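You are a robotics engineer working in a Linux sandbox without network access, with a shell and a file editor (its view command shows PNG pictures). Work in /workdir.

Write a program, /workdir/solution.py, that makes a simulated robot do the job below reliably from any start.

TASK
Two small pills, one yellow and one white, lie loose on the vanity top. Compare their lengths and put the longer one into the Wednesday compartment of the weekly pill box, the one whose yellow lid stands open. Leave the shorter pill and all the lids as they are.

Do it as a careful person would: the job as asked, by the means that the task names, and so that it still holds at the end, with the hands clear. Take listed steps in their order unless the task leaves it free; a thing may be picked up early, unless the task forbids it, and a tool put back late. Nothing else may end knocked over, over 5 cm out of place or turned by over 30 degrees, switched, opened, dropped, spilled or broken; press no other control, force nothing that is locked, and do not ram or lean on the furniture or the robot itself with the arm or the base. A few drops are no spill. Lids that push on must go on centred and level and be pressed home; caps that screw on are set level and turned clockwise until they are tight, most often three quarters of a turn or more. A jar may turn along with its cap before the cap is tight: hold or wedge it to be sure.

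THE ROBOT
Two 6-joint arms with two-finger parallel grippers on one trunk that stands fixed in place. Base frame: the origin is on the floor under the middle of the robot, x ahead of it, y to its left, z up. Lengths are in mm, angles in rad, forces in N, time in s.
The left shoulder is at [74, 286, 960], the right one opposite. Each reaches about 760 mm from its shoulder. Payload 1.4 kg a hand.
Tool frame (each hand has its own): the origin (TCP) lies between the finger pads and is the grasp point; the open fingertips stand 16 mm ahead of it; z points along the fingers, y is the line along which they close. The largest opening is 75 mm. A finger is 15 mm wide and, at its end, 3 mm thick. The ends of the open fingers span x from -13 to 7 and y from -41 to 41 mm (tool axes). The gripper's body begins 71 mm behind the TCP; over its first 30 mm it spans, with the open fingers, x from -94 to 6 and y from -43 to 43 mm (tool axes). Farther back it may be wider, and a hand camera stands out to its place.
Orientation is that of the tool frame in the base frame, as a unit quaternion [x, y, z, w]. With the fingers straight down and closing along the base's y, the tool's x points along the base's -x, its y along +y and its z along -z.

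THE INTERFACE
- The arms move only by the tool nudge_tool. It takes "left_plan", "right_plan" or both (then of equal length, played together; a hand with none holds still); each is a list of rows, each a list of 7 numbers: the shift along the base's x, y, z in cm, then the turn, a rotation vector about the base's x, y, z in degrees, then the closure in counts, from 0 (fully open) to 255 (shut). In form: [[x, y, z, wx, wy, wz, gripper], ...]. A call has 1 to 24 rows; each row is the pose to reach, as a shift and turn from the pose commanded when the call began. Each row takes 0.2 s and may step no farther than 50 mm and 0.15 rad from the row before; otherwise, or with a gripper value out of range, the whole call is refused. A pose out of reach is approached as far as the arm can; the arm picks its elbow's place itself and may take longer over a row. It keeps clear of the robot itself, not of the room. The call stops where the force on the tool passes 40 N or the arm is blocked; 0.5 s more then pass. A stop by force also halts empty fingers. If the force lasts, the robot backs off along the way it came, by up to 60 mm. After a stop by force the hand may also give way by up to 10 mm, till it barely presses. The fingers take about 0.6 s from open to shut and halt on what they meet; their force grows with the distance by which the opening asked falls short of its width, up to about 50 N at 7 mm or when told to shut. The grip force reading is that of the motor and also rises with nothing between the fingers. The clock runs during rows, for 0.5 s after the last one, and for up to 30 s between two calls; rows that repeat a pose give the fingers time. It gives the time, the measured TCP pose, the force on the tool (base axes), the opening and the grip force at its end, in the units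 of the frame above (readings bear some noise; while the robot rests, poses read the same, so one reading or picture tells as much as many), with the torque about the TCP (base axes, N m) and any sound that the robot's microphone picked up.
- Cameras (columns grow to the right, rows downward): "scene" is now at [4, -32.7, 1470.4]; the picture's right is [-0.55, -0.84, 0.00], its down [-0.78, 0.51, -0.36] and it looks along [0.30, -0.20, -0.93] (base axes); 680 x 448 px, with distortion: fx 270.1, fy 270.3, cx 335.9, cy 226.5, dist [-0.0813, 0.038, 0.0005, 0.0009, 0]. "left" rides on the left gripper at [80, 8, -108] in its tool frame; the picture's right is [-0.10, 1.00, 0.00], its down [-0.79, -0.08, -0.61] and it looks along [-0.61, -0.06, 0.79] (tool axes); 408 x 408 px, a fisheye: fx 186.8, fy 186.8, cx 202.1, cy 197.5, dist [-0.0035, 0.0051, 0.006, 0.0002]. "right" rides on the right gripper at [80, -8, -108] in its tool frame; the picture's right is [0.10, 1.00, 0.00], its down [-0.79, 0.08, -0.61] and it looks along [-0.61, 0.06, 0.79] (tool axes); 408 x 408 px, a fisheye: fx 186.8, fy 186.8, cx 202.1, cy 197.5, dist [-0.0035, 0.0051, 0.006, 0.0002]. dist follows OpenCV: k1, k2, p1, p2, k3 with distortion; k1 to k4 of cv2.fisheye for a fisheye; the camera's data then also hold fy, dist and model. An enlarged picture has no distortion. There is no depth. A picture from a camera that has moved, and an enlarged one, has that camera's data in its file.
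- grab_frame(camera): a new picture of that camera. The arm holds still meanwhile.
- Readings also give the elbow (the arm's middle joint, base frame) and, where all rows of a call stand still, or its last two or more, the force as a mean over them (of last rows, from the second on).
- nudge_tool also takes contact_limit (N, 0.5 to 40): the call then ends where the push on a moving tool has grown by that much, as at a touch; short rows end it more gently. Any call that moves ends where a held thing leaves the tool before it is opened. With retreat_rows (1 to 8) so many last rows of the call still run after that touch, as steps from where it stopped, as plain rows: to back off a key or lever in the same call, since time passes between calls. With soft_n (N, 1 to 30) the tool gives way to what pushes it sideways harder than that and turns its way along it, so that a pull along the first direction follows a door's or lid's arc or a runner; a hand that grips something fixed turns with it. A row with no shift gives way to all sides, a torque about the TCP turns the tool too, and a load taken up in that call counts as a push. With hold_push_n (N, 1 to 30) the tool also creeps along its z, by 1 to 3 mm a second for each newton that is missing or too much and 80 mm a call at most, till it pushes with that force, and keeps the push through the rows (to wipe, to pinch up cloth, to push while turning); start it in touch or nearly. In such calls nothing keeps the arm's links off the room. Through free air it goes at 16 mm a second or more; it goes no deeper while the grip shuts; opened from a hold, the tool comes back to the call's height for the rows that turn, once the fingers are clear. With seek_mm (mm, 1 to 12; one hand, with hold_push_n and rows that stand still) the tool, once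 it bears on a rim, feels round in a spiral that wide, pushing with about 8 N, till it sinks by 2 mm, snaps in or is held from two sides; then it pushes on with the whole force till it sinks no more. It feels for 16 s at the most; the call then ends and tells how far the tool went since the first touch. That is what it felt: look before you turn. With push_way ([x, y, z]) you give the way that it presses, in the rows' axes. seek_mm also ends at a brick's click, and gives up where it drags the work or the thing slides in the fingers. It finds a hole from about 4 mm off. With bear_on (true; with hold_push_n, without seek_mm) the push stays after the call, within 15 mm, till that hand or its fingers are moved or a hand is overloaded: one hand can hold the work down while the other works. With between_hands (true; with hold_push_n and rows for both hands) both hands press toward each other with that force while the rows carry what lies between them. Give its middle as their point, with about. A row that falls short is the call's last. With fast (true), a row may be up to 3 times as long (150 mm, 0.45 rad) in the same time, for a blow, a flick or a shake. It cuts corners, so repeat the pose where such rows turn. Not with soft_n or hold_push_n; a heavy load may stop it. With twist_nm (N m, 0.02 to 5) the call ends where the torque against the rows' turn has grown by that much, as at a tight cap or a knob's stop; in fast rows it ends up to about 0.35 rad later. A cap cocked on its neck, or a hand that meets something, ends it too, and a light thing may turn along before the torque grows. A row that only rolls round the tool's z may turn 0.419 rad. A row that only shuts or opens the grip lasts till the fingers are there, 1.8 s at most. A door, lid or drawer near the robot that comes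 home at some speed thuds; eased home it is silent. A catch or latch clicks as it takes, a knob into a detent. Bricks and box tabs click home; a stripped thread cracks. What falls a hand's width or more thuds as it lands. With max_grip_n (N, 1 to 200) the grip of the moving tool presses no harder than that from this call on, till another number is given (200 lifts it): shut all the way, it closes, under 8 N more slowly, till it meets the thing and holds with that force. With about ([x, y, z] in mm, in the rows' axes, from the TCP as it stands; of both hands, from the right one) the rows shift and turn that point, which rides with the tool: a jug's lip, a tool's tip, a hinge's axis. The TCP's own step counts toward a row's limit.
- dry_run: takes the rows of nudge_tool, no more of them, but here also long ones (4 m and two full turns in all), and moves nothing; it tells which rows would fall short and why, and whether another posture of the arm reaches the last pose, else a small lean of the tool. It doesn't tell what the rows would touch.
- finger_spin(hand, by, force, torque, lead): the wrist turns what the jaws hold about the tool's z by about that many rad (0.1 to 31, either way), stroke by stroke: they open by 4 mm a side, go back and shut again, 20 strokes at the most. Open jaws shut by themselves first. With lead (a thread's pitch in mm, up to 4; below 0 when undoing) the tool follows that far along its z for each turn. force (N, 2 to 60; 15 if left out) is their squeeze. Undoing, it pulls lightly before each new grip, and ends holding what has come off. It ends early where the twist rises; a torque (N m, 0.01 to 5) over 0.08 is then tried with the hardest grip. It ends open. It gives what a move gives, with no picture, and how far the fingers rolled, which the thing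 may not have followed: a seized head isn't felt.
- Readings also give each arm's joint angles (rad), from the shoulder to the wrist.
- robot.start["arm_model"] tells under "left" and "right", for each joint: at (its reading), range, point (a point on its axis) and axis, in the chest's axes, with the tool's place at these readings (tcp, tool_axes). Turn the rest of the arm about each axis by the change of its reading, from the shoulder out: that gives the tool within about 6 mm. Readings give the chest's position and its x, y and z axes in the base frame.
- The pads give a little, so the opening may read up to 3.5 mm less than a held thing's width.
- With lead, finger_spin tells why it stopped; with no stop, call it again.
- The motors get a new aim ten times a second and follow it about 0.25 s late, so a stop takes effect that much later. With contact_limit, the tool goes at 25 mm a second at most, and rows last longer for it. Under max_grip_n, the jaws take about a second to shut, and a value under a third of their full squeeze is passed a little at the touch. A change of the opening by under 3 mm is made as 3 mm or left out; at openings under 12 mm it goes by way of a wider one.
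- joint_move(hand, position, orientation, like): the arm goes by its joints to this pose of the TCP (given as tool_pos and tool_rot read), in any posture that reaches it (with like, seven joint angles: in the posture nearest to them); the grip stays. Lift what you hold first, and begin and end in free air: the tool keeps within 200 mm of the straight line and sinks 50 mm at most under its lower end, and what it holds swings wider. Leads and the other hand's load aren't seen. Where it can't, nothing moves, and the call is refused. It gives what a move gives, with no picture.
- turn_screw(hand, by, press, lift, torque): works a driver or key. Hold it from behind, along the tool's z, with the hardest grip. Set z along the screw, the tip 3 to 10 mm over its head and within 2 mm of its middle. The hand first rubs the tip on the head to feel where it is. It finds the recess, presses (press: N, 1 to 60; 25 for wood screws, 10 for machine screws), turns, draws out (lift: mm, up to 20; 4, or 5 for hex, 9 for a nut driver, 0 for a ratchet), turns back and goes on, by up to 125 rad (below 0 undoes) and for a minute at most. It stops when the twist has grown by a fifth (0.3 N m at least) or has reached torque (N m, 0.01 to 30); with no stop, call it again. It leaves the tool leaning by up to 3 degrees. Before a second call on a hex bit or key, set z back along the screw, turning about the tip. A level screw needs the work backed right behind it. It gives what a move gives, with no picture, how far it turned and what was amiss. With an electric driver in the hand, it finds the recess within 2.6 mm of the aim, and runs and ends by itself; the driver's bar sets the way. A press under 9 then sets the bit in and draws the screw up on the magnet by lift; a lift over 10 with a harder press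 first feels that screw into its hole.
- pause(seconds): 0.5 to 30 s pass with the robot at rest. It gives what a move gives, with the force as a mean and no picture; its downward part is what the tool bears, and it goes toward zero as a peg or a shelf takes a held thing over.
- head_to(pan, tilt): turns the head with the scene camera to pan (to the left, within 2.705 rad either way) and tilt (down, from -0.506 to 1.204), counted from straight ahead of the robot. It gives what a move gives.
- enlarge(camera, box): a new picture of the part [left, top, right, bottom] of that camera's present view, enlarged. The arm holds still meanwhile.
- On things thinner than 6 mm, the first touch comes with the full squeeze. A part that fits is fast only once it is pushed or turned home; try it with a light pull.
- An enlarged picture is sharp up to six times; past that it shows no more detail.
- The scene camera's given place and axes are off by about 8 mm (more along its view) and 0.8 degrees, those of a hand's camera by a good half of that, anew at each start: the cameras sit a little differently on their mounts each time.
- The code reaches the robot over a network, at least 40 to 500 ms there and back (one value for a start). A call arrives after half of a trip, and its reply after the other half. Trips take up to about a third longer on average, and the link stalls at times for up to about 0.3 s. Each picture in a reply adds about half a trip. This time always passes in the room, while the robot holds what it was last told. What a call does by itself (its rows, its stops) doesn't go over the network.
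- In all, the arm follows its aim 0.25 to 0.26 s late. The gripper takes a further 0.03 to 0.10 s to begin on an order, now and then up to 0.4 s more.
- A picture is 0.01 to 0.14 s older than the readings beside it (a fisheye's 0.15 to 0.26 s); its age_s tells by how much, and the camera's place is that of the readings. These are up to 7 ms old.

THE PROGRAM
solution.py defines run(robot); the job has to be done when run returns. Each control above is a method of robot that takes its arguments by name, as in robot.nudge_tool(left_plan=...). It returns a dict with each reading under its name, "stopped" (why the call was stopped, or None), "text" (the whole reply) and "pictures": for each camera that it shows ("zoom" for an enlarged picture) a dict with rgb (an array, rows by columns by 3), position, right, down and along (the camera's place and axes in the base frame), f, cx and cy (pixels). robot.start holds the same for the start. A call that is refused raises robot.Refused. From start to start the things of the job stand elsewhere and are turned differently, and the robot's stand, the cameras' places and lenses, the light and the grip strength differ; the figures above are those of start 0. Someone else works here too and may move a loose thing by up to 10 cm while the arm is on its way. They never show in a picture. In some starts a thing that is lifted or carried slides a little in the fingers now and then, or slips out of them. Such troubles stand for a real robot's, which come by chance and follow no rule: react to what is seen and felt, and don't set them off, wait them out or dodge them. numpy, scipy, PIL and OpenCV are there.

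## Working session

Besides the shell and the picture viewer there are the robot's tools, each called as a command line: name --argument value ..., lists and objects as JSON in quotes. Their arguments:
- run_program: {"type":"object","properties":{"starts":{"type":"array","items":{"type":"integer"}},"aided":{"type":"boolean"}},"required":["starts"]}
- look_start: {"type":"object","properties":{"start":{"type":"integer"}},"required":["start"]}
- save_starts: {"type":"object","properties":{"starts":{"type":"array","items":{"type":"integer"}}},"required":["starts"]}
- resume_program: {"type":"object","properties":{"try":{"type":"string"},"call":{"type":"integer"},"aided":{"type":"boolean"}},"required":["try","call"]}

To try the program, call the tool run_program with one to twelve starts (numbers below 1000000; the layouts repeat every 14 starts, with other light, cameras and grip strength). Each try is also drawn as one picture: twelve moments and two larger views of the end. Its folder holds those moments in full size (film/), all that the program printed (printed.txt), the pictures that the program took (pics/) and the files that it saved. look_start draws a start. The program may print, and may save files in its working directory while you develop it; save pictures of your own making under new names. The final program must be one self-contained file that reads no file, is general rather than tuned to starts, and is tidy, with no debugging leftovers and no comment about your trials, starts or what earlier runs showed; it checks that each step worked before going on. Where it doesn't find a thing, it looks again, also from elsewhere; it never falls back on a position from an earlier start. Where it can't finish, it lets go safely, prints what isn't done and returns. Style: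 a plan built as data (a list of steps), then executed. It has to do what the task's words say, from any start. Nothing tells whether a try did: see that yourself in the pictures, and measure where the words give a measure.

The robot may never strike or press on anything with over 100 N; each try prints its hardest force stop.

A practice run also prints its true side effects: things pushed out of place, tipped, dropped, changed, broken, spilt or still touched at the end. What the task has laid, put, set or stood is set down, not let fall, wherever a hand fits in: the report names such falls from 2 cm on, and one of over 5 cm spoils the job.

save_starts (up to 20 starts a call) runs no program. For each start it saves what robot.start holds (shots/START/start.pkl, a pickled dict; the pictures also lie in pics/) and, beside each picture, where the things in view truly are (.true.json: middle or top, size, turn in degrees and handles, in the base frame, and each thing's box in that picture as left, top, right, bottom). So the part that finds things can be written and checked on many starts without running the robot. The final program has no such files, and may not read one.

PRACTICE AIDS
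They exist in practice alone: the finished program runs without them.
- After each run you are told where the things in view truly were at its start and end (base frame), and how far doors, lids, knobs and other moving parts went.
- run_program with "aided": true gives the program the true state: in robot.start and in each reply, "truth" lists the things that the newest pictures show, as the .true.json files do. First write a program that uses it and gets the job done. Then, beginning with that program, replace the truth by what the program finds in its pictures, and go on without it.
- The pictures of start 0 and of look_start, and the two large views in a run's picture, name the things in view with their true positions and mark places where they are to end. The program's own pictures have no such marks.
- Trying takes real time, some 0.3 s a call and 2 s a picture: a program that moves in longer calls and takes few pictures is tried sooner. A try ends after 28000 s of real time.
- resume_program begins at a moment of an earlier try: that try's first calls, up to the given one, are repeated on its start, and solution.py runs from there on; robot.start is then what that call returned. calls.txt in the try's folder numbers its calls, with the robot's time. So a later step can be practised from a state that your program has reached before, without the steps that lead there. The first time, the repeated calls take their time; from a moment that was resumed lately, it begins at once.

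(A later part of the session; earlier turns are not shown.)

run_program --starts '[449168,878289,435653,765912,234013,306565,631814,241748,780672,548557,907552,935863]'

```text
start 449168: the program ran to its end; ended at 141 s after 59 calls; force stops 0; side effects: none; picture: runs/041_start449168/film.png
truly, at the start (base frame, mm): Wednesday well top [473.0, -1.0, 802.0], turned 73.0 degrees; Wednesday lid middle [442.0, 8.0, 842.0], turned to 120.0 degrees (shut 0.0, open 125.0); Thursday lid middle [482.0, 23.0, 824.0], turned to -0.0 degrees (shut 0.0, open 125.0); Friday lid middle [490.0, 48.0, 824.0], turned to -0.0 degrees (shut 0.0, open 125.0); Tuesday lid middle [467.0, -26.0, 824.0], turned to -0.0 degrees (shut 0.0, open 125.0); Saturday lid middle [497.0, 73.0, 824.0], turned to -0.0 degrees (shut 0.0, open 125.0); Monday lid middle [459.0, -51.0, 824.0], turned to -0.0 degrees (shut 0.0, open 125.0); pill box middle [481.0, 23.0, 811.0], turned 73.0 degrees; Sunday lid middle [505.0, 98.0, 824.0], turned to -0.0 degrees (shut 0.0, open 125.0); nail brush middle [623.0, -284.0, 817.0], turned -81.0 degrees; toothbrush middle [671.0, -198.0, 808.0], turned 6.0 degrees; toothbrush middle [670.0, -158.0, 808.0], turned -7.0 degrees; sponge middle [617.0, -34.0, 816.0]; grooming drawer middle [511.0, 113.0, 650.0], slid to 0.0 (shut 0.0, open 380.0); dental drawer middle [524.0, -377.0, 650.0], slid to 0.0 (shut 0.0, open 380.0)
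truly, at the end (base frame, mm): fish oil capsule middle [473.0, 0.0, 807.0], turned -20.0 degrees; Wednesday well top [474.0, -1.0, 802.0], turned 73.0 degrees; vitamin tablet middle [399.0, -120.0, 802.0], turned -89.0 degrees; nail brush middle [623.0, -284.0, 817.0], turned -81.0 degrees
truly, parts that move: Wednesday lid turns from 0 (shut) to 125 (open) degrees: 120 at the start, 120 to 120 on the way, 120 at the end; Thursday lid turns from 0 (shut) to 125 (open) degrees: -0 at the start, -0 to -0 on the way, -0 at the end; Friday lid turns from 0 (shut) to 125 (open) degrees: -0 at the start, -0 to -0 on the way, -0 at the end; Tuesday lid turns from 0 (shut) to 125 (open) degrees: -0 at the start, -0 to -0 on the way, -0 at the end; Saturday lid turns from 0 (shut) to 125 (open) degrees: -0 at the start, -0 to -0 on the way, 0 at the end; Monday lid turns from 0 (shut) to 125 (open) degrees: -0 at the start, -0 to -0 on the way, -0 at the end; Sunday lid turns from 0 (shut) to 125 (open) degrees: -0 at the start, -0 to -0 on the way, 0 at the end; grooming drawer slides from 0 (shut) to 380 (open) mm: 0 at the start, 0 to 0 on the way, 0 at the end
the white pill is 8 mm long, the yellow pill is 15 mm long
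done: the yellow pill is in the Wednesday well

start 878289: the program ran to its end; ended at 133 s after 58 calls; force stops 0; side effects: none; picture: runs/041_start878289/film.png
truly, at the start (base frame, mm): Wednesday well top [511.0, 56.0, 802.0], turned -97.0 degrees; Monday lid middle [517.0, 108.0, 824.0], turned to -0.0 degrees (shut 0.0, open 125.0); Sunday lid middle [497.0, -47.0, 824.0], turned to -0.0 degrees (shut 0.0, open 125.0); Tuesday lid middle [514.0, 82.0, 824.0], turned to -0.0 degrees (shut 0.0, open 125.0); Saturday lid middle [501.0, -21.0, 824.0], turned to -0.0 degrees (shut 0.0, open 125.0); Thursday lid middle [507.0, 31.0, 824.0], turned to -0.0 degrees (shut 0.0, open 125.0); Friday lid middle [504.0, 5.0, 824.0], turned to -0.0 degrees (shut 0.0, open 125.0); Wednesday lid middle [544.0, 52.0, 842.0], turned to 120.0 degrees (shut 0.0, open 125.0); pill box middle [508.0, 30.0, 811.0], turned -97.0 degrees
truly, at the end (base frame, mm): fish oil capsule middle [507.0, 55.0, 807.0], turned -21.0 degrees; Wednesday well top [511.0, 55.0, 802.0], turned -97.0 degrees; Monday lid middle [517.0, 107.0, 824.0], turned to -0.0 degrees (shut 0.0, open 125.0)
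truly, parts that move: Monday lid turns from 0 (shut) to 125 (open) degrees: -0 at the start, -0 to -0 on the way, -0 at the end; Sunday lid turns from 0 (shut) to 125 (open) degrees: -0 at the start, -0 to -0 on the way, -0 at the end; Tuesday lid turns from 0 (shut) to 125 (open) degrees: -0 at the start, -0 to -0 on the way, -0 at the end; Saturday lid turns from 0 (shut) to 125 (open) degrees: -0 at the start, -0 to -0 on the way, -0 at the end; Thursday lid turns from 0 (shut) to 125 (open) degrees: -0 at the start, -0 to -0 on the way, -0 at the end; Friday lid turns from 0 (shut) to 125 (open) degrees: -0 at the start, -0 to -0 on the way, -0 at the end; Wednesday lid turns from 0 (shut) to 125 (open) degrees: 120 at the start, 120 to 120 on the way, 120 at the end; grooming drawer slides from 0 (shut) to 380 (open) mm: 0 at the start, 0 to 0 on the way, 0 at the end
the white pill is 9 mm long, the yellow pill is 15 mm long
done: the yellow pill is in the Wednesday well

start 435653: the program ran to its end; ended at 139 s after 62 calls; force stops 0; side effects: none; picture: runs/041_start435653/film.png
truly, at the start (base frame, mm): Wednesday well top [438.0, -4.0, 802.0], turned 33.0 degrees; Wednesday lid middle [420.0, 24.0, 842.0], turned to 120.0 degrees (shut 0.0, open 125.0); Monday lid middle [395.0, -33.0, 824.0], turned to -0.0 degrees (shut 0.0, open 125.0); Tuesday lid middle [417.0, -19.0, 824.0], turned to -0.0 degrees (shut 0.0, open 125.0); Thursday lid middle [460.0, 10.0, 824.0], turned to -0.0 degrees (shut 0.0, open 125.0); pill box middle [460.0, 10.0, 811.0], turned 33.0 degrees; Friday lid middle [482.0, 24.0, 824.0], turned to -0.0 degrees (shut 0.0, open 125.0); Saturday lid middle [504.0, 38.0, 824.0], turned to -0.0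 degrees (shut 0.0, open 125.0); Sunday lid middle [526.0, 52.0, 824.0], turned to -0.0 degrees (shut 0.0, open 125.0); nail brush middle [686.0, -237.0, 817.0], turned -78.0 degrees
truly, at the end (base frame, mm): fish oil capsule middle [443.0, -5.0, 807.0], turned 123.0 degrees; Wednesday well top [437.0, -4.0, 802.0], turned 33.0 degrees
truly, parts that move: Wednesday lid turns from 0 (shut) to 125 (open) degrees: 120 at the start, 120 to 120 on the way, 120 at the end; Monday lid turns from 0 (shut) to 125 (open) degrees: -0 at the start, -0 to -0 on the way, -0 at the end; Tuesday lid turns from 0 (shut) to 125 (open) degrees: -0 at the start, -0 to -0 on the way, -0 at the end; Thursday lid turns from 0 (shut) to 125 (open) degrees: -0 at the start, -0 to -0 on the way, -0 at the end; Friday lid turns from 0 (shut) to 125 (open) degrees: -0 at the start, -0 to -0 on the way, -0 at the end; Saturday lid turns from 0 (shut) to 125 (open) degrees: -0 at the start, -0 to -0 on the way, -0 at the end; Sunday lid turns from 0 (shut) to 125 (open) degrees: -0 at the start, -0 to -0 on the way, -0 at the end; dental drawer slides from 0 (shut) to 380 (open) mm: 0 at the start, 0 to 0 on the way, 0 at the end
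the white pill is 8 mm long, the yellow pill is 15 mm long
done: the yellow pill is in the Wednesday well

start 765912: the program ran to its end; ended at 167 s after 62 calls; force stops 0; side effects: none; picture: runs/041_start765912/film.png
truly, at the start (base frame, mm): Wednesday well top [461.0, -40.0, 802.0], turned -46.0 degrees; Monday lid middle [424.0, -4.0, 824.0], turned to -0.0 degrees (shut 0.0, open 125.0); Tuesday lid middle [442.0, -22.0, 824.0], turned to -0.0 degrees (shut 0.0, open 125.0); Wednesday lid middle [485.0, -18.0, 842.0], turned to 120.0 degrees (shut 0.0, open 125.0); Thursday lid middle [479.0, -60.0, 824.0], turned to -0.0 degrees (shut 0.0, open 125.0); pill box middle [479.0, -59.0, 811.0], turned -46.0 degrees; Friday lid middle [497.0, -78.0, 824.0], turned to -0.0 degrees (shut 0.0, open 125.0); Saturday lid middle [515.0, -97.0, 824.0], turned to -0.0 degrees (shut 0.0, open 125.0); Sunday lid middle [533.0, -116.0, 824.0], turned to -0.0 degrees (shut 0.0, open 125.0); nail brush middle [672.0, -361.0, 817.0], turned -86.0 degrees; sponge middle [688.0, -111.0, 816.0]
truly, at the end (base frame, mm): fish oil capsule middle [461.0, -41.0, 807.0], turned 49.0 degrees; Wednesday well top [461.0, -40.0, 802.0], turned -46.0 degrees; vitamin tablet middle [464.0, -177.0, 802.0], turned -94.0 degrees
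truly, parts that move: Monday lid turns from 0 (shut) to 125 (open) degrees: -0 at the start, -0 to -0 on the way, -0 at the end; Tuesday lid turns from 0 (shut) to 125 (open) degrees: -0 at the start, -0 to -0 on the way, -0 at the end; Wednesday lid turns from 0 (shut) to 125 (open) degrees: 120 at the start, 120 to 120 on the way, 120 at the end; Thursday lid turns from 0 (shut) to 125 (open) degrees: -0 at the start, -0 to -0 on the way, -0 at the end; Friday lid turns from 0 (shut) to 125 (open) degrees: -0 at the start, -0 to -0 on the way, -0 at the end; Saturday lid turns from 0 (shut) to 125 (open) degrees: -0 at the start, -0 to -0 on the way, -0 at the end; Sunday lid turns from 0 (shut) to 125 (open) degrees: -0 at the start, -0 to -0 on the way, -0 at the end; dental drawer slides from 0 (shut) to 380 (open) mm: 0 at the start, 0 to 0 on the way, 0 at the end
the white pill is 8 mm long, the yellow pill is 15 mm long
done: the yellow pill is in the Wednesday well

start 234013: the program ran to its end; ended at 148 s after 60 calls; force stops 0; side effects: none; picture: runs/041_start234013/film.png
truly, at the start (base frame, mm): Wednesday well top [536.0, -164.0, 802.0], turned -99.0 degrees; Sunday lid middle [520.0, -266.0, 824.0], turned to -0.0 degrees (shut 0.0, open 125.0); Saturday lid middle [523.0, -241.0, 824.0], turned to -0.0 degrees (shut 0.0, open 125.0); Friday lid middle [527.0, -215.0, 824.0], turned to -0.0 degrees (shut 0.0, open 125.0); Thursday lid middle [531.0, -189.0, 824.0], turned to -0.0 degrees (shut 0.0, open 125.0); pill box middle [532.0, -190.0, 811.0], turned -99.0 degrees; Tuesday lid middle [539.0, -138.0, 824.0], turned to -0.0 degrees (shut 0.0, open 125.0); Wednesday lid middle [568.0, -169.0, 842.0], turned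 to 120.0 degrees (shut 0.0, open 125.0); Monday lid middle [543.0, -112.0, 824.0], turned to -0.0 degrees (shut 0.0, open 125.0); nail brush middle [678.0, -304.0, 817.0], turned -85.0 degrees; toothbrush middle [732.0, -221.0, 808.0], turned 2.0 degrees
truly, at the end (base frame, mm): fish oil capsule middle [535.0, -164.0, 807.0], turned -9.0 degrees; Wednesday well top [536.0, -164.0, 802.0], turned -99.0 degrees; Sunday lid middle [520.0, -266.0, 824.0], turned to -0.0 degrees (shut 0.0, open 125.0); Saturday lid middle [523.0, -241.0, 824.0], turned to -0.0 degrees (shut 0.0, open 125.0); Friday lid middle [527.0, -215.0, 824.0], turned to -0.0 degrees (shut 0.0, open 125.0); Thursday lid middle [531.0, -189.0, 824.0], turned to -0.0 degrees (shut 0.0, open 125.0); pill box middle [532.0, -190.0, 811.0], turned -99.0 degrees; vitamin tablet middle [466.0, -123.0, 802.0], turned -93.0 degrees; Wednesday lid middle [568.0, -169.0, 842.0], turned to 120.0 degrees (shut 0.0, open 125.0)
truly, parts that move: Sunday lid turns from 0 (shut) to 125 (open) degrees: -0 at the start, -0 to -0 on the way, -0 at the end; Saturday lid turns from 0 (shut) to 125 (open) degrees: -0 at the start, -0 to -0 on the way, -0 at the end; Friday lid turns from 0 (shut) to 125 (open) degrees: -0 at the start, -0 to -0 on the way, -0 at the end; Thursday lid turns from 0 (shut) to 125 (open) degrees: -0 at the start, -0 to -0 on the way, -0 at the end; Tuesday lid turns from 0 (shut) to 125 (open) degrees: -0 at the start, -0 to -0 on the way, -0 at the end; Wednesday lid turns from 0 (shut) to 125 (open) degrees: 120 at the start, 120 to 120 on the way, 120 at the end; Monday lid turns from 0 (shut) to 125 (open) degrees: -0 at the start, -0 to -0 on the way, -0 at the end; dental drawer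 slides from 0 (shut) to 380 (open) mm: 0 at the start, 0 to 0 on the way, 0 at the end
the white pill is 8 mm long, the yellow pill is 15 mm long
done: the yellow pill is in the Wednesday well

start 306565: the program ran to its end; ended at 245 s after 106 calls; force stops 0; side effects: none; picture: runs/041_start306565/film.png
truly, at the start (base frame, mm): Wednesday well top [600.0, -31.0, 802.0], turned 115.0 degrees; Wednesday lid middle [570.0, -45.0, 842.0], turned to 120.0 degrees (shut 0.0, open 125.0); Sunday lid middle [557.0, 64.0, 824.0], turned to -0.0 degrees (shut 0.0, open 125.0); Saturday lid middle [568.0, 40.0, 824.0], turned to -0.0 degrees (shut 0.0, open 125.0); Friday lid middle [579.0, 17.0, 824.0], turned to -0.0 degrees (shut 0.0, open 125.0); Thursday lid middle [590.0, -7.0, 824.0], turned to -0.0 degrees (shut 0.0, open 125.0); pill box middle [589.0, -7.0, 811.0], turned 115.0 degrees; Tuesday lid middle [612.0, -54.0, 824.0], turned to -0.0 degrees (shut 0.0, open 125.0); Monday lid middle [623.0, -78.0, 824.0], turned to -0.0 degrees (shut 0.0, open 125.0)
truly, at the end (base frame, mm): fish oil capsule middle [601.0, -31.0, 807.0], turned 21.0 degrees; Wednesday well top [600.0, -31.0, 802.0], turned 115.0 degrees
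truly, parts that move: Wednesday lid turns from 0 (shut) to 125 (open) degrees: 120 at the start, 120 to 120 on the way, 120 at the end; Sunday lid turns from 0 (shut) to 125 (open) degrees: -0 at the start, -0 to -0 on the way, 0 at the end; Saturday lid turns from 0 (shut) to 125 (open) degrees: -0 at the start, -0 to -0 on the way, -0 at the end; Friday lid turns from 0 (shut) to 125 (open) degrees: -0 at the start, -0 to -0 on the way, -0 at the end; Thursday lid turns from 0 (shut) to 125 (open) degrees: -0 at the start, -0 to -0 on the way, -0 at the end; Tuesday lid turns from 0 (shut) to 125 (open) degrees: -0 at the start, -0 to -0 on the way, -0 at the end; Monday lid turns from 0 (shut) to 125 (open) degrees: -0 at the start, -0 to -0 on the way, -0 at the end; grooming drawer slides from 0 (shut) to 380 (open) mm: 0 at the start, 0 to 0 on the way, 0 at the end
the white pill is 8 mm long, the yellow pill is 16 mm long
could not carry it to the Wednesday well: that is a stretch for the left hand, which passes the pill to the other
done: the yellow pill is in the Wednesday well

start 631814: the program ran to its end; ended at 161 s after 63 calls; force stops 0; side effects: none; picture: runs/041_start631814/film.png
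truly, at the start (base frame, mm): Wednesday well top [485.0, -89.0, 802.0], turned -98.0 degrees; Sunday lid middle [469.0, -192.0, 824.0], turned to -0.0 degrees (shut 0.0, open 125.0); Saturday lid middle [473.0, -166.0, 824.0], turned to -0.0 degrees (shut 0.0, open 125.0); Friday lid middle [476.0, -140.0, 824.0], turned to -0.0 degrees (shut 0.0, open 125.0); Thursday lid middle [480.0, -115.0, 824.0], turned to -0.0 degrees (shut 0.0, open 125.0); pill box middle [481.0, -115.0, 811.0], turned -98.0 degrees; Tuesday lid middle [487.0, -63.0, 824.0], turned to -0.0 degrees (shut 0.0, open 125.0); Wednesday lid middle [517.0, -94.0, 842.0], turned to 120.0 degrees (shut 0.0, open 125.0); Monday lid middle [491.0, -37.0, 824.0], turned to -0.0 degrees (shut 0.0, open 125.0); nail brush middle [640.0, -253.0, 817.0], turned -79.0 degrees; sponge middle [626.0, -3.0, 816.0]; toothbrush middle [685.0, -165.0, 808.0], turned 8.0 degrees; toothbrush middle [683.0, -125.0, 808.0], turned -5.0 degrees
truly, at the end (base frame, mm): fish oil capsule middle [482.0, -88.0, 807.0], turned -11.0 degrees; Wednesday well top [485.0, -89.0, 802.0], turned -98.0 degrees; Sunday lid middle [469.0, -191.0, 824.0], turned to 0.0 degrees (shut 0.0, open 125.0); Saturday lid middle [473.0, -166.0, 824.0], turned to 0.0 degrees (shut 0.0, open 125.0); Friday lid middle [476.0, -140.0, 824.0], turned to 0.0 degrees (shut 0.0, open 125.0); vitamin tablet middle [411.0, -96.0, 802.0], turned -87.0 degrees; Thursday lid middle [480.0, -114.0, 824.0], turned to -0.0 degrees (shut 0.0, open 125.0); pill box middle [481.0, -114.0, 811.0], turned -98.0 degrees
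truly, parts that move: Sunday lid turns from 0 (shut) to 125 (open) degrees: -0 at the start, -0 to -0 on the way, 0 at the end; Saturday lid turns from 0 (shut) to 125 (open) degrees: -0 at the start, -0 to -0 on the way, 0 at the end; Friday lid turns from 0 (shut) to 125 (open) degrees: -0 at the start, -0 to -0 on the way, 0 at the end; Thursday lid turns from 0 (shut) to 125 (open) degrees: -0 at the start, -0 to -0 on the way, -0 at the end; Tuesday lid turns from 0 (shut) to 125 (open) degrees: -0 at the start, -0 to -0 on the way, 0 at the end; Wednesday lid turns from 0 (shut) to 125 (open) degrees: 120 at the start, 120 to 120 on the way, 120 at the end; Monday lid turns from 0 (shut) to 125 (open) degrees: -0 at the start, -0 to -0 on the way, 0 at the end; dental drawer slides from 0 (shut) to 380 (open) mm: 0 at the start, 0 to 0 on the way, 0 at the end
the white pill is 9 mm long, the yellow pill is 15 mm long
done: the yellow pill is in the Wednesday well

start 241748: the program ran to its end; ended at 184 s after 73 calls; force stops 0; side effects: none; picture: runs/041_start241748/film.png
truly, at the start (base frame, mm): Wednesday well top [412.0, -50.0, 802.0], turned 179.0 degrees; Sunday lid middle [308.0, -46.0, 824.0], turned to -0.0 degrees (shut 0.0, open 125.0); Saturday lid middle [334.0, -47.0, 824.0], turned to -0.0 degrees (shut 0.0, open 125.0); Friday lid middle [360.0, -48.0, 824.0], turned to -0.0 degrees (shut 0.0, open 125.0); Thursday lid middle [386.0, -48.0, 824.0], turned to -0.0 degrees (shut 0.0, open 125.0); pill box middle [386.0, -49.0, 811.0], turned 179.0 degrees; Wednesday lid middle [411.0, -82.0, 842.0], turned to 120.0 degrees (shut 0.0, open 125.0); Tuesday lid middle [438.0, -50.0, 824.0], turned to -0.0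 degrees (shut 0.0, open 125.0); Monday lid middle [464.0, -50.0, 824.0], turned to -0.0 degrees (shut 0.0, open 125.0); nail brush middle [604.0, -283.0, 817.0], turned -86.0 degrees; toothbrush middle [661.0, -202.0, 808.0], turned 1.0 degrees; toothbrush middle [663.0, -162.0, 808.0], turned -12.0 degrees; sponge middle [623.0, -34.0, 816.0]; dental drawer middle [496.0, -365.0, 650.0], slid to 0.0 (shut 0.0, open 380.0)
truly, at the end (base frame, mm): fish oil capsule middle [409.0, -50.0, 807.0], turned -104.0 degrees; Wednesday well top [411.0, -50.0, 802.0], turned 179.0 degrees; Wednesday lid middle [410.0, -82.0, 842.0], turned to 120.0 degrees (shut 0.0, open 125.0); vitamin tablet middle [398.0, -97.0, 802.0], turned -94.0 degrees; Sunday lid middle [307.0, -46.0, 824.0], turned to 0.0 degrees (shut 0.0, open 125.0); Saturday lid middle [333.0, -47.0, 824.0], turned to 0.0 degrees (shut 0.0, open 125.0); Friday lid middle [359.0, -48.0, 824.0], turned to 0.0 degrees (shut 0.0, open 125.0); Thursday lid middle [385.0, -48.0, 824.0], turned to -0.0 degrees (shut 0.0, open 125.0); nail brush middle [604.0, -283.0, 817.0], turned -86.0 degrees; pill box middle [385.0, -49.0, 811.0], turned 179.0 degrees; dental drawer middle [496.0, -365.0, 650.0], slid to 0.0 (shut 0.0, open 380.0); Tuesday lid middle [437.0, -49.0, 824.0], turned to -0.0 degrees (shut 0.0, open 125.0); Monday lid middle [463.0, -50.0, 824.0], turned to 0.0 degrees (shut 0.0, open 125.0)
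truly, parts that move: Sunday lid turns from 0 (shut) to 125 (open) degrees: -0 at the start, -0 to -0 on the way, 0 at the end; Saturday lid turns from 0 (shut) to 125 (open) degrees: -0 at the start, -0 to -0 on the way, 0 at the end; Friday lid turns from 0 (shut) to 125 (open) degrees: -0 at the start, -0 to -0 on the way, 0 at the end; Thursday lid turns from 0 (shut) to 125 (open) degrees: -0 at the start, -0 to -0 on the way, -0 at the end; Wednesday lid turns from 0 (shut) to 125 (open) degrees: 120 at the start, 120 to 120 on the way, 120 at the end; Tuesday lid turns from 0 (shut) to 125 (open) degrees: -0 at the start, -0 to -0 on the way, -0 at the end; Monday lid turns from 0 (shut) to 125 (open) degrees: -0 at the start, -0 to -0 on the way, 0 at the end; dental drawer slides from 0 (shut) to 380 (open) mm: 0 at the start, 0 to 0 on the way, 0 at the end
the white pill is 9 mm long, the yellow pill is 15 mm long
done: the yellow pill is in the Wednesday well

start 780672: the program ran to its end; ended at 152 s after 65 calls; force stops 0; side effects: none; picture: runs/041_start780672/film.png
truly, at the start (base frame, mm): Wednesday well top [450.0, -106.0, 802.0], turned 78.0 degrees; Monday lid middle [440.0, -157.0, 824.0], turned to -0.0 degrees (shut 0.0, open 125.0); Wednesday lid middle [418.0, -99.0, 842.0], turned to 120.0 degrees (shut 0.0, open 125.0); Tuesday lid middle [445.0, -132.0, 824.0], turned to -0.0 degrees (shut 0.0, open 125.0); Thursday lid middle [456.0, -81.0, 824.0], turned to -0.0 degrees (shut 0.0, open 125.0); nail brush middle [581.0, -380.0, 817.0], turned -89.0 degrees; pill box middle [455.0, -81.0, 811.0], turned 78.0 degrees; Friday lid middle [462.0, -56.0, 824.0], turned to -0.0 degrees (shut 0.0, open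 125.0); Saturday lid middle [467.0, -30.0, 824.0], turned to -0.0 degrees (shut 0.0, open 125.0); toothbrush middle [641.0, -302.0, 808.0], turned -2.0 degrees; Sunday lid middle [473.0, -5.0, 824.0], turned to -0.0 degrees (shut 0.0, open 125.0); toothbrush middle [645.0, -262.0, 808.0], turned -15.0 degrees; sponge middle [610.0, -132.0, 816.0]; dental drawer middle [469.0, -458.0, 650.0], slid to 0.0 (shut 0.0, open 380.0)
truly, at the end (base frame, mm): fish oil capsule middle [448.0, -110.0, 807.0], turned 180.0 degrees; Wednesday well top [450.0, -106.0, 802.0], turned 78.0 degrees; vitamin tablet middle [382.0, -186.0, 802.0], turned -97.0 degrees; Monday lid middle [440.0, -157.0, 824.0], turned to -0.0 degrees (shut 0.0, open 125.0); nail brush middle [581.0, -380.0, 817.0], turned -89.0 degrees; Tuesday lid middle [445.0, -132.0, 824.0], turned to -0.0 degrees (shut 0.0, open 125.0); Wednesday lid middle [418.0, -99.0, 842.0], turned to 120.0 degrees (shut 0.0, open 125.0); dental drawer middle [469.0, -458.0, 650.0], slid to 0.0 (shut 0.0, open 380.0); Thursday lid middle [456.0, -81.0, 824.0], turned to -0.0 degrees (shut 0.0, open 125.0); pill box middle [455.0, -81.0, 811.0], turned 78.0 degrees; comb middle [609.0, -570.0, 802.0], turned -4.0 degrees; toothbrush middle [641.0, -302.0, 808.0], turned -2.0 degrees
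truly, parts that move: Monday lid turns from 0 (shut) to 125 (open) degrees: -0 at the start, -0 to -0 on the way, -0 at the end; Wednesday lid turns from 0 (shut) to 125 (open) degrees: 120 at the start, 120 to 120 on the way, 120 at the end; Tuesday lid turns from 0 (shut) to 125 (open) degrees: -0 at the start, -0 to -0 on the way, -0 at the end; Thursday lid turns from 0 (shut) to 125 (open) degrees: -0 at the start, -0 to -0 on the way, -0 at the end; Friday lid turns from 0 (shut) to 125 (open) degrees: -0 at the start, -0 to -0 on the way, -0 at the end; Saturday lid turns from 0 (shut) to 125 (open) degrees: -0 at the start, -0 to -0 on the way, -0 at the end; Sunday lid turns from 0 (shut) to 125 (open) degrees: -0 at the start, -0 to -0 on the way, -0 at the end; dental drawer slides from 0 (shut) to 380 (open) mm: 0 at the start, 0 to 0 on the way, 0 at the end
the white pill is 8 mm long, the yellow pill is 15 mm long
done: the yellow pill is in the Wednesday well

start 548557: the program ran to its end; ended at 146 s after 61 calls; force stops 0; side effects: none; picture: runs/041_start548557/film.png
truly, at the start (base frame, mm): Wednesday well top [499.0, 6.0, 802.0], turned 176.0 degrees; Sunday lid middle [395.0, 13.0, 824.0], turned to -0.0 degrees (shut 0.0, open 125.0); Saturday lid middle [421.0, 12.0, 824.0], turned to -0.0 degrees (shut 0.0, open 125.0); Friday lid middle [447.0, 10.0, 824.0], turned to -0.0 degrees (shut 0.0, open 125.0); Thursday lid middle [473.0, 8.0, 824.0], turned to -0.0 degrees (shut 0.0, open 125.0); Wednesday lid middle [496.0, -27.0, 842.0], turned to 120.0 degrees (shut 0.0, open 125.0); pill box middle [473.0, 7.0, 811.0], turned 176.0 degrees; Tuesday lid middle [525.0, 5.0, 824.0], turned to -0.0 degrees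 (shut 0.0, open 125.0); Monday lid middle [550.0, 3.0, 824.0], turned to -0.0 degrees (shut 0.0, open 125.0); sponge middle [666.0, -24.0, 816.0]; grooming drawer middle [559.0, 122.0, 650.0], slid to 0.0 (shut 0.0, open 380.0); nail brush middle [674.0, -274.0, 817.0], turned -80.0 degrees
truly, at the end (base frame, mm): fish oil capsule middle [503.0, 5.0, 807.0], turned 174.0 degrees; Wednesday well top [499.0, 6.0, 802.0], turned 176.0 degrees; vitamin tablet middle [449.0, -111.0, 802.0], turned -88.0 degrees
truly, parts that move: Sunday lid turns from 0 (shut) to 125 (open) degrees: -0 at the start, -0 to -0 on the way, -0 at the end; Saturday lid turns from 0 (shut) to 125 (open) degrees: -0 at the start, -0 to -0 on the way, -0 at the end; Friday lid turns from 0 (shut) to 125 (open) degrees: -0 at the start, -0 to -0 on the way, -0 at the end; Thursday lid turns from 0 (shut) to 125 (open) degrees: -0 at the start, -0 to -0 on the way, -0 at the end; Wednesday lid turns from 0 (shut) to 125 (open) degrees: 120 at the start, 120 to 120 on the way, 120 at the end; Tuesday lid turns from 0 (shut) to 125 (open) degrees: -0 at the start, -0 to -0 on the way, -0 at the end; Monday lid turns from 0 (shut) to 125 (open) degrees: -0 at the start, -0 to -0 on the way, -0 at the end; grooming drawer slides from 0 (shut) to 380 (open) mm: 0 at the start, 0 to 0 on the way, 0 at the end
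the white pill is 8 mm long, the yellow pill is 15 mm long
done: the yellow pill is in the Wednesday well

start 907552: the program ran to its end; ended at 151 s after 62 calls; force stops 0; side effects: none; picture: runs/041_start907552/film.png
truly, at the start (base frame, mm): Wednesday well top [441.0, -31.0, 802.0], turned 0.0 degrees; Monday lid middle [389.0, -32.0, 824.0], turned to -0.0 degrees (shut 0.0, open 125.0); Wednesday lid middle [441.0, 2.0, 842.0], turned to 120.0 degrees (shut 0.0, open 125.0); Tuesday lid middle [415.0, -32.0, 824.0], turned to -0.0 degrees (shut 0.0, open 125.0); Thursday lid middle [467.0, -31.0, 824.0], turned to -0.0 degrees (shut 0.0, open 125.0); pill box middle [467.0, -30.0, 811.0], turned 0.0 degrees; Friday lid middle [493.0, -31.0, 824.0], turned to -0.0 degrees (shut 0.0, open 125.0); Saturday lid middle [519.0, -31.0, 824.0], turned to -0.0 degrees (shut 0.0, open 125.0); Sunday lid middle [545.0, -31.0, 824.0], turned to -0.0 degrees (shut 0.0, open 125.0); nail brush middle [617.0, -303.0, 817.0], turned -86.0 degrees; sponge middle [636.0, -53.0, 816.0]; toothbrush middle [673.0, -222.0, 808.0], turned 1.0 degrees; toothbrush middle [676.0, -182.0, 808.0], turned -12.0 degrees
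truly, at the end (base frame, mm): fish oil capsule middle [440.0, -33.0, 807.0], turned 90.0 degrees; Wednesday well top [441.0, -31.0, 802.0], turned 0.0 degrees; vitamin tablet middle [410.0, -116.0, 802.0], turned -94.0 degrees
truly, parts that move: Monday lid turns from 0 (shut) to 125 (open) degrees: -0 at the start, -0 to -0 on the way, 0 at the end; Wednesday lid turns from 0 (shut) to 125 (open) degrees: 120 at the start, 120 to 120 on the way, 120 at the end; Tuesday lid turns from 0 (shut) to 125 (open) degrees: -0 at the start, -0 to -0 on the way, -0 at the end; Thursday lid turns from 0 (shut) to 125 (open) degrees: -0 at the start, -0 to -0 on the way, -0 at the end; Friday lid turns from 0 (shut) to 125 (open) degrees: -0 at the start, -0 to -0 on the way, -0 at the end; Saturday lid turns from 0 (shut) to 125 (open) degrees: -0 at the start, -0 to -0 on the way, -0 at the end; Sunday lid turns from 0 (shut) to 125 (open) degrees: -0 at the start, -0 to -0 on the way, -0 at the end; dental drawer slides from 0 (shut) to 380 (open) mm: 0 at the start, 0 to 0 on the way, 0 at the end
the white pill is 8 mm long, the yellow pill is 15 mm long
done: the yellow pill is in the Wednesday well

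start 935863: the program ran to its end; ended at 141 s after 62 calls; force stops 0; side effects: none; picture: runs/041_start935863/film.png
truly, at the start (base frame, mm): Wednesday well top [490.0, -5.0, 802.0], turned 1.0 degrees; Monday lid middle [438.0, -7.0, 824.0], turned to -0.0 degrees (shut 0.0, open 125.0); Tuesday lid middle [464.0, -6.0, 824.0], turned to -0.0 degrees (shut 0.0, open 125.0); Wednesday lid middle [489.0, 28.0, 842.0], turned to 120.0 degrees (shut 0.0, open 125.0); Thursday lid middle [516.0, -5.0, 824.0], turned to -0.0 degrees (shut 0.0, open 125.0); pill box middle [516.0, -4.0, 811.0], turned 1.0 degrees; Friday lid middle [542.0, -4.0, 824.0], turned to -0.0 degrees (shut 0.0, open 125.0); Saturday lid middle [568.0, -4.0, 824.0], turned to -0.0 degrees (shut 0.0, open 125.0); Sunday lid middle [594.0, -3.0, 824.0], turned to -0.0 degrees (shut 0.0, open 125.0); sponge middle [681.0, -42.0, 816.0]
truly, at the end (base frame, mm): fish oil capsule middle [489.0, -8.0, 807.0], turned -89.0 degrees; Wednesday well top [490.0, -5.0, 802.0], turned 1.0 degrees; vitamin tablet middle [463.0, -127.0, 802.0], turned -88.0 degrees
truly, parts that move: Monday lid turns from 0 (shut) to 125 (open) degrees: -0 at the start, -0 to -0 on the way, -0 at the end; Tuesday lid turns from 0 (shut) to 125 (open) degrees: -0 at the start, -0 to -0 on the way, -0 at the end; Wednesday lid turns from 0 (shut) to 125 (open) degrees: 120 at the start, 120 to 120 on the way, 120 at the end; Thursday lid turns from 0 (shut) to 125 (open) degrees: -0 at the start, -0 to -0 on the way, -0 at the end; Friday lid turns from 0 (shut) to 125 (open) degrees: -0 at the start, -0 to -0 on the way, -0 at the end; Saturday lid turns from 0 (shut) to 125 (open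) degrees: -0 at the start, -0 to -0 on the way, -0 at the end; Sunday lid turns from 0 (shut) to 125 (open) degrees: -0 at the start, -0 to -0 on the way, -0 at the end; dental drawer slides from 0 (shut) to 380 (open) mm: 0 at the start, 0 to 0 on the way, 0 at the end
the white pill is 8 mm long, the yellow pill is 16 mm long
done: the yellow pill is in the Wednesday well
```

```bash
cd /workdir && cmp solution.py final_v3.py && echo same
```

```text
same
```

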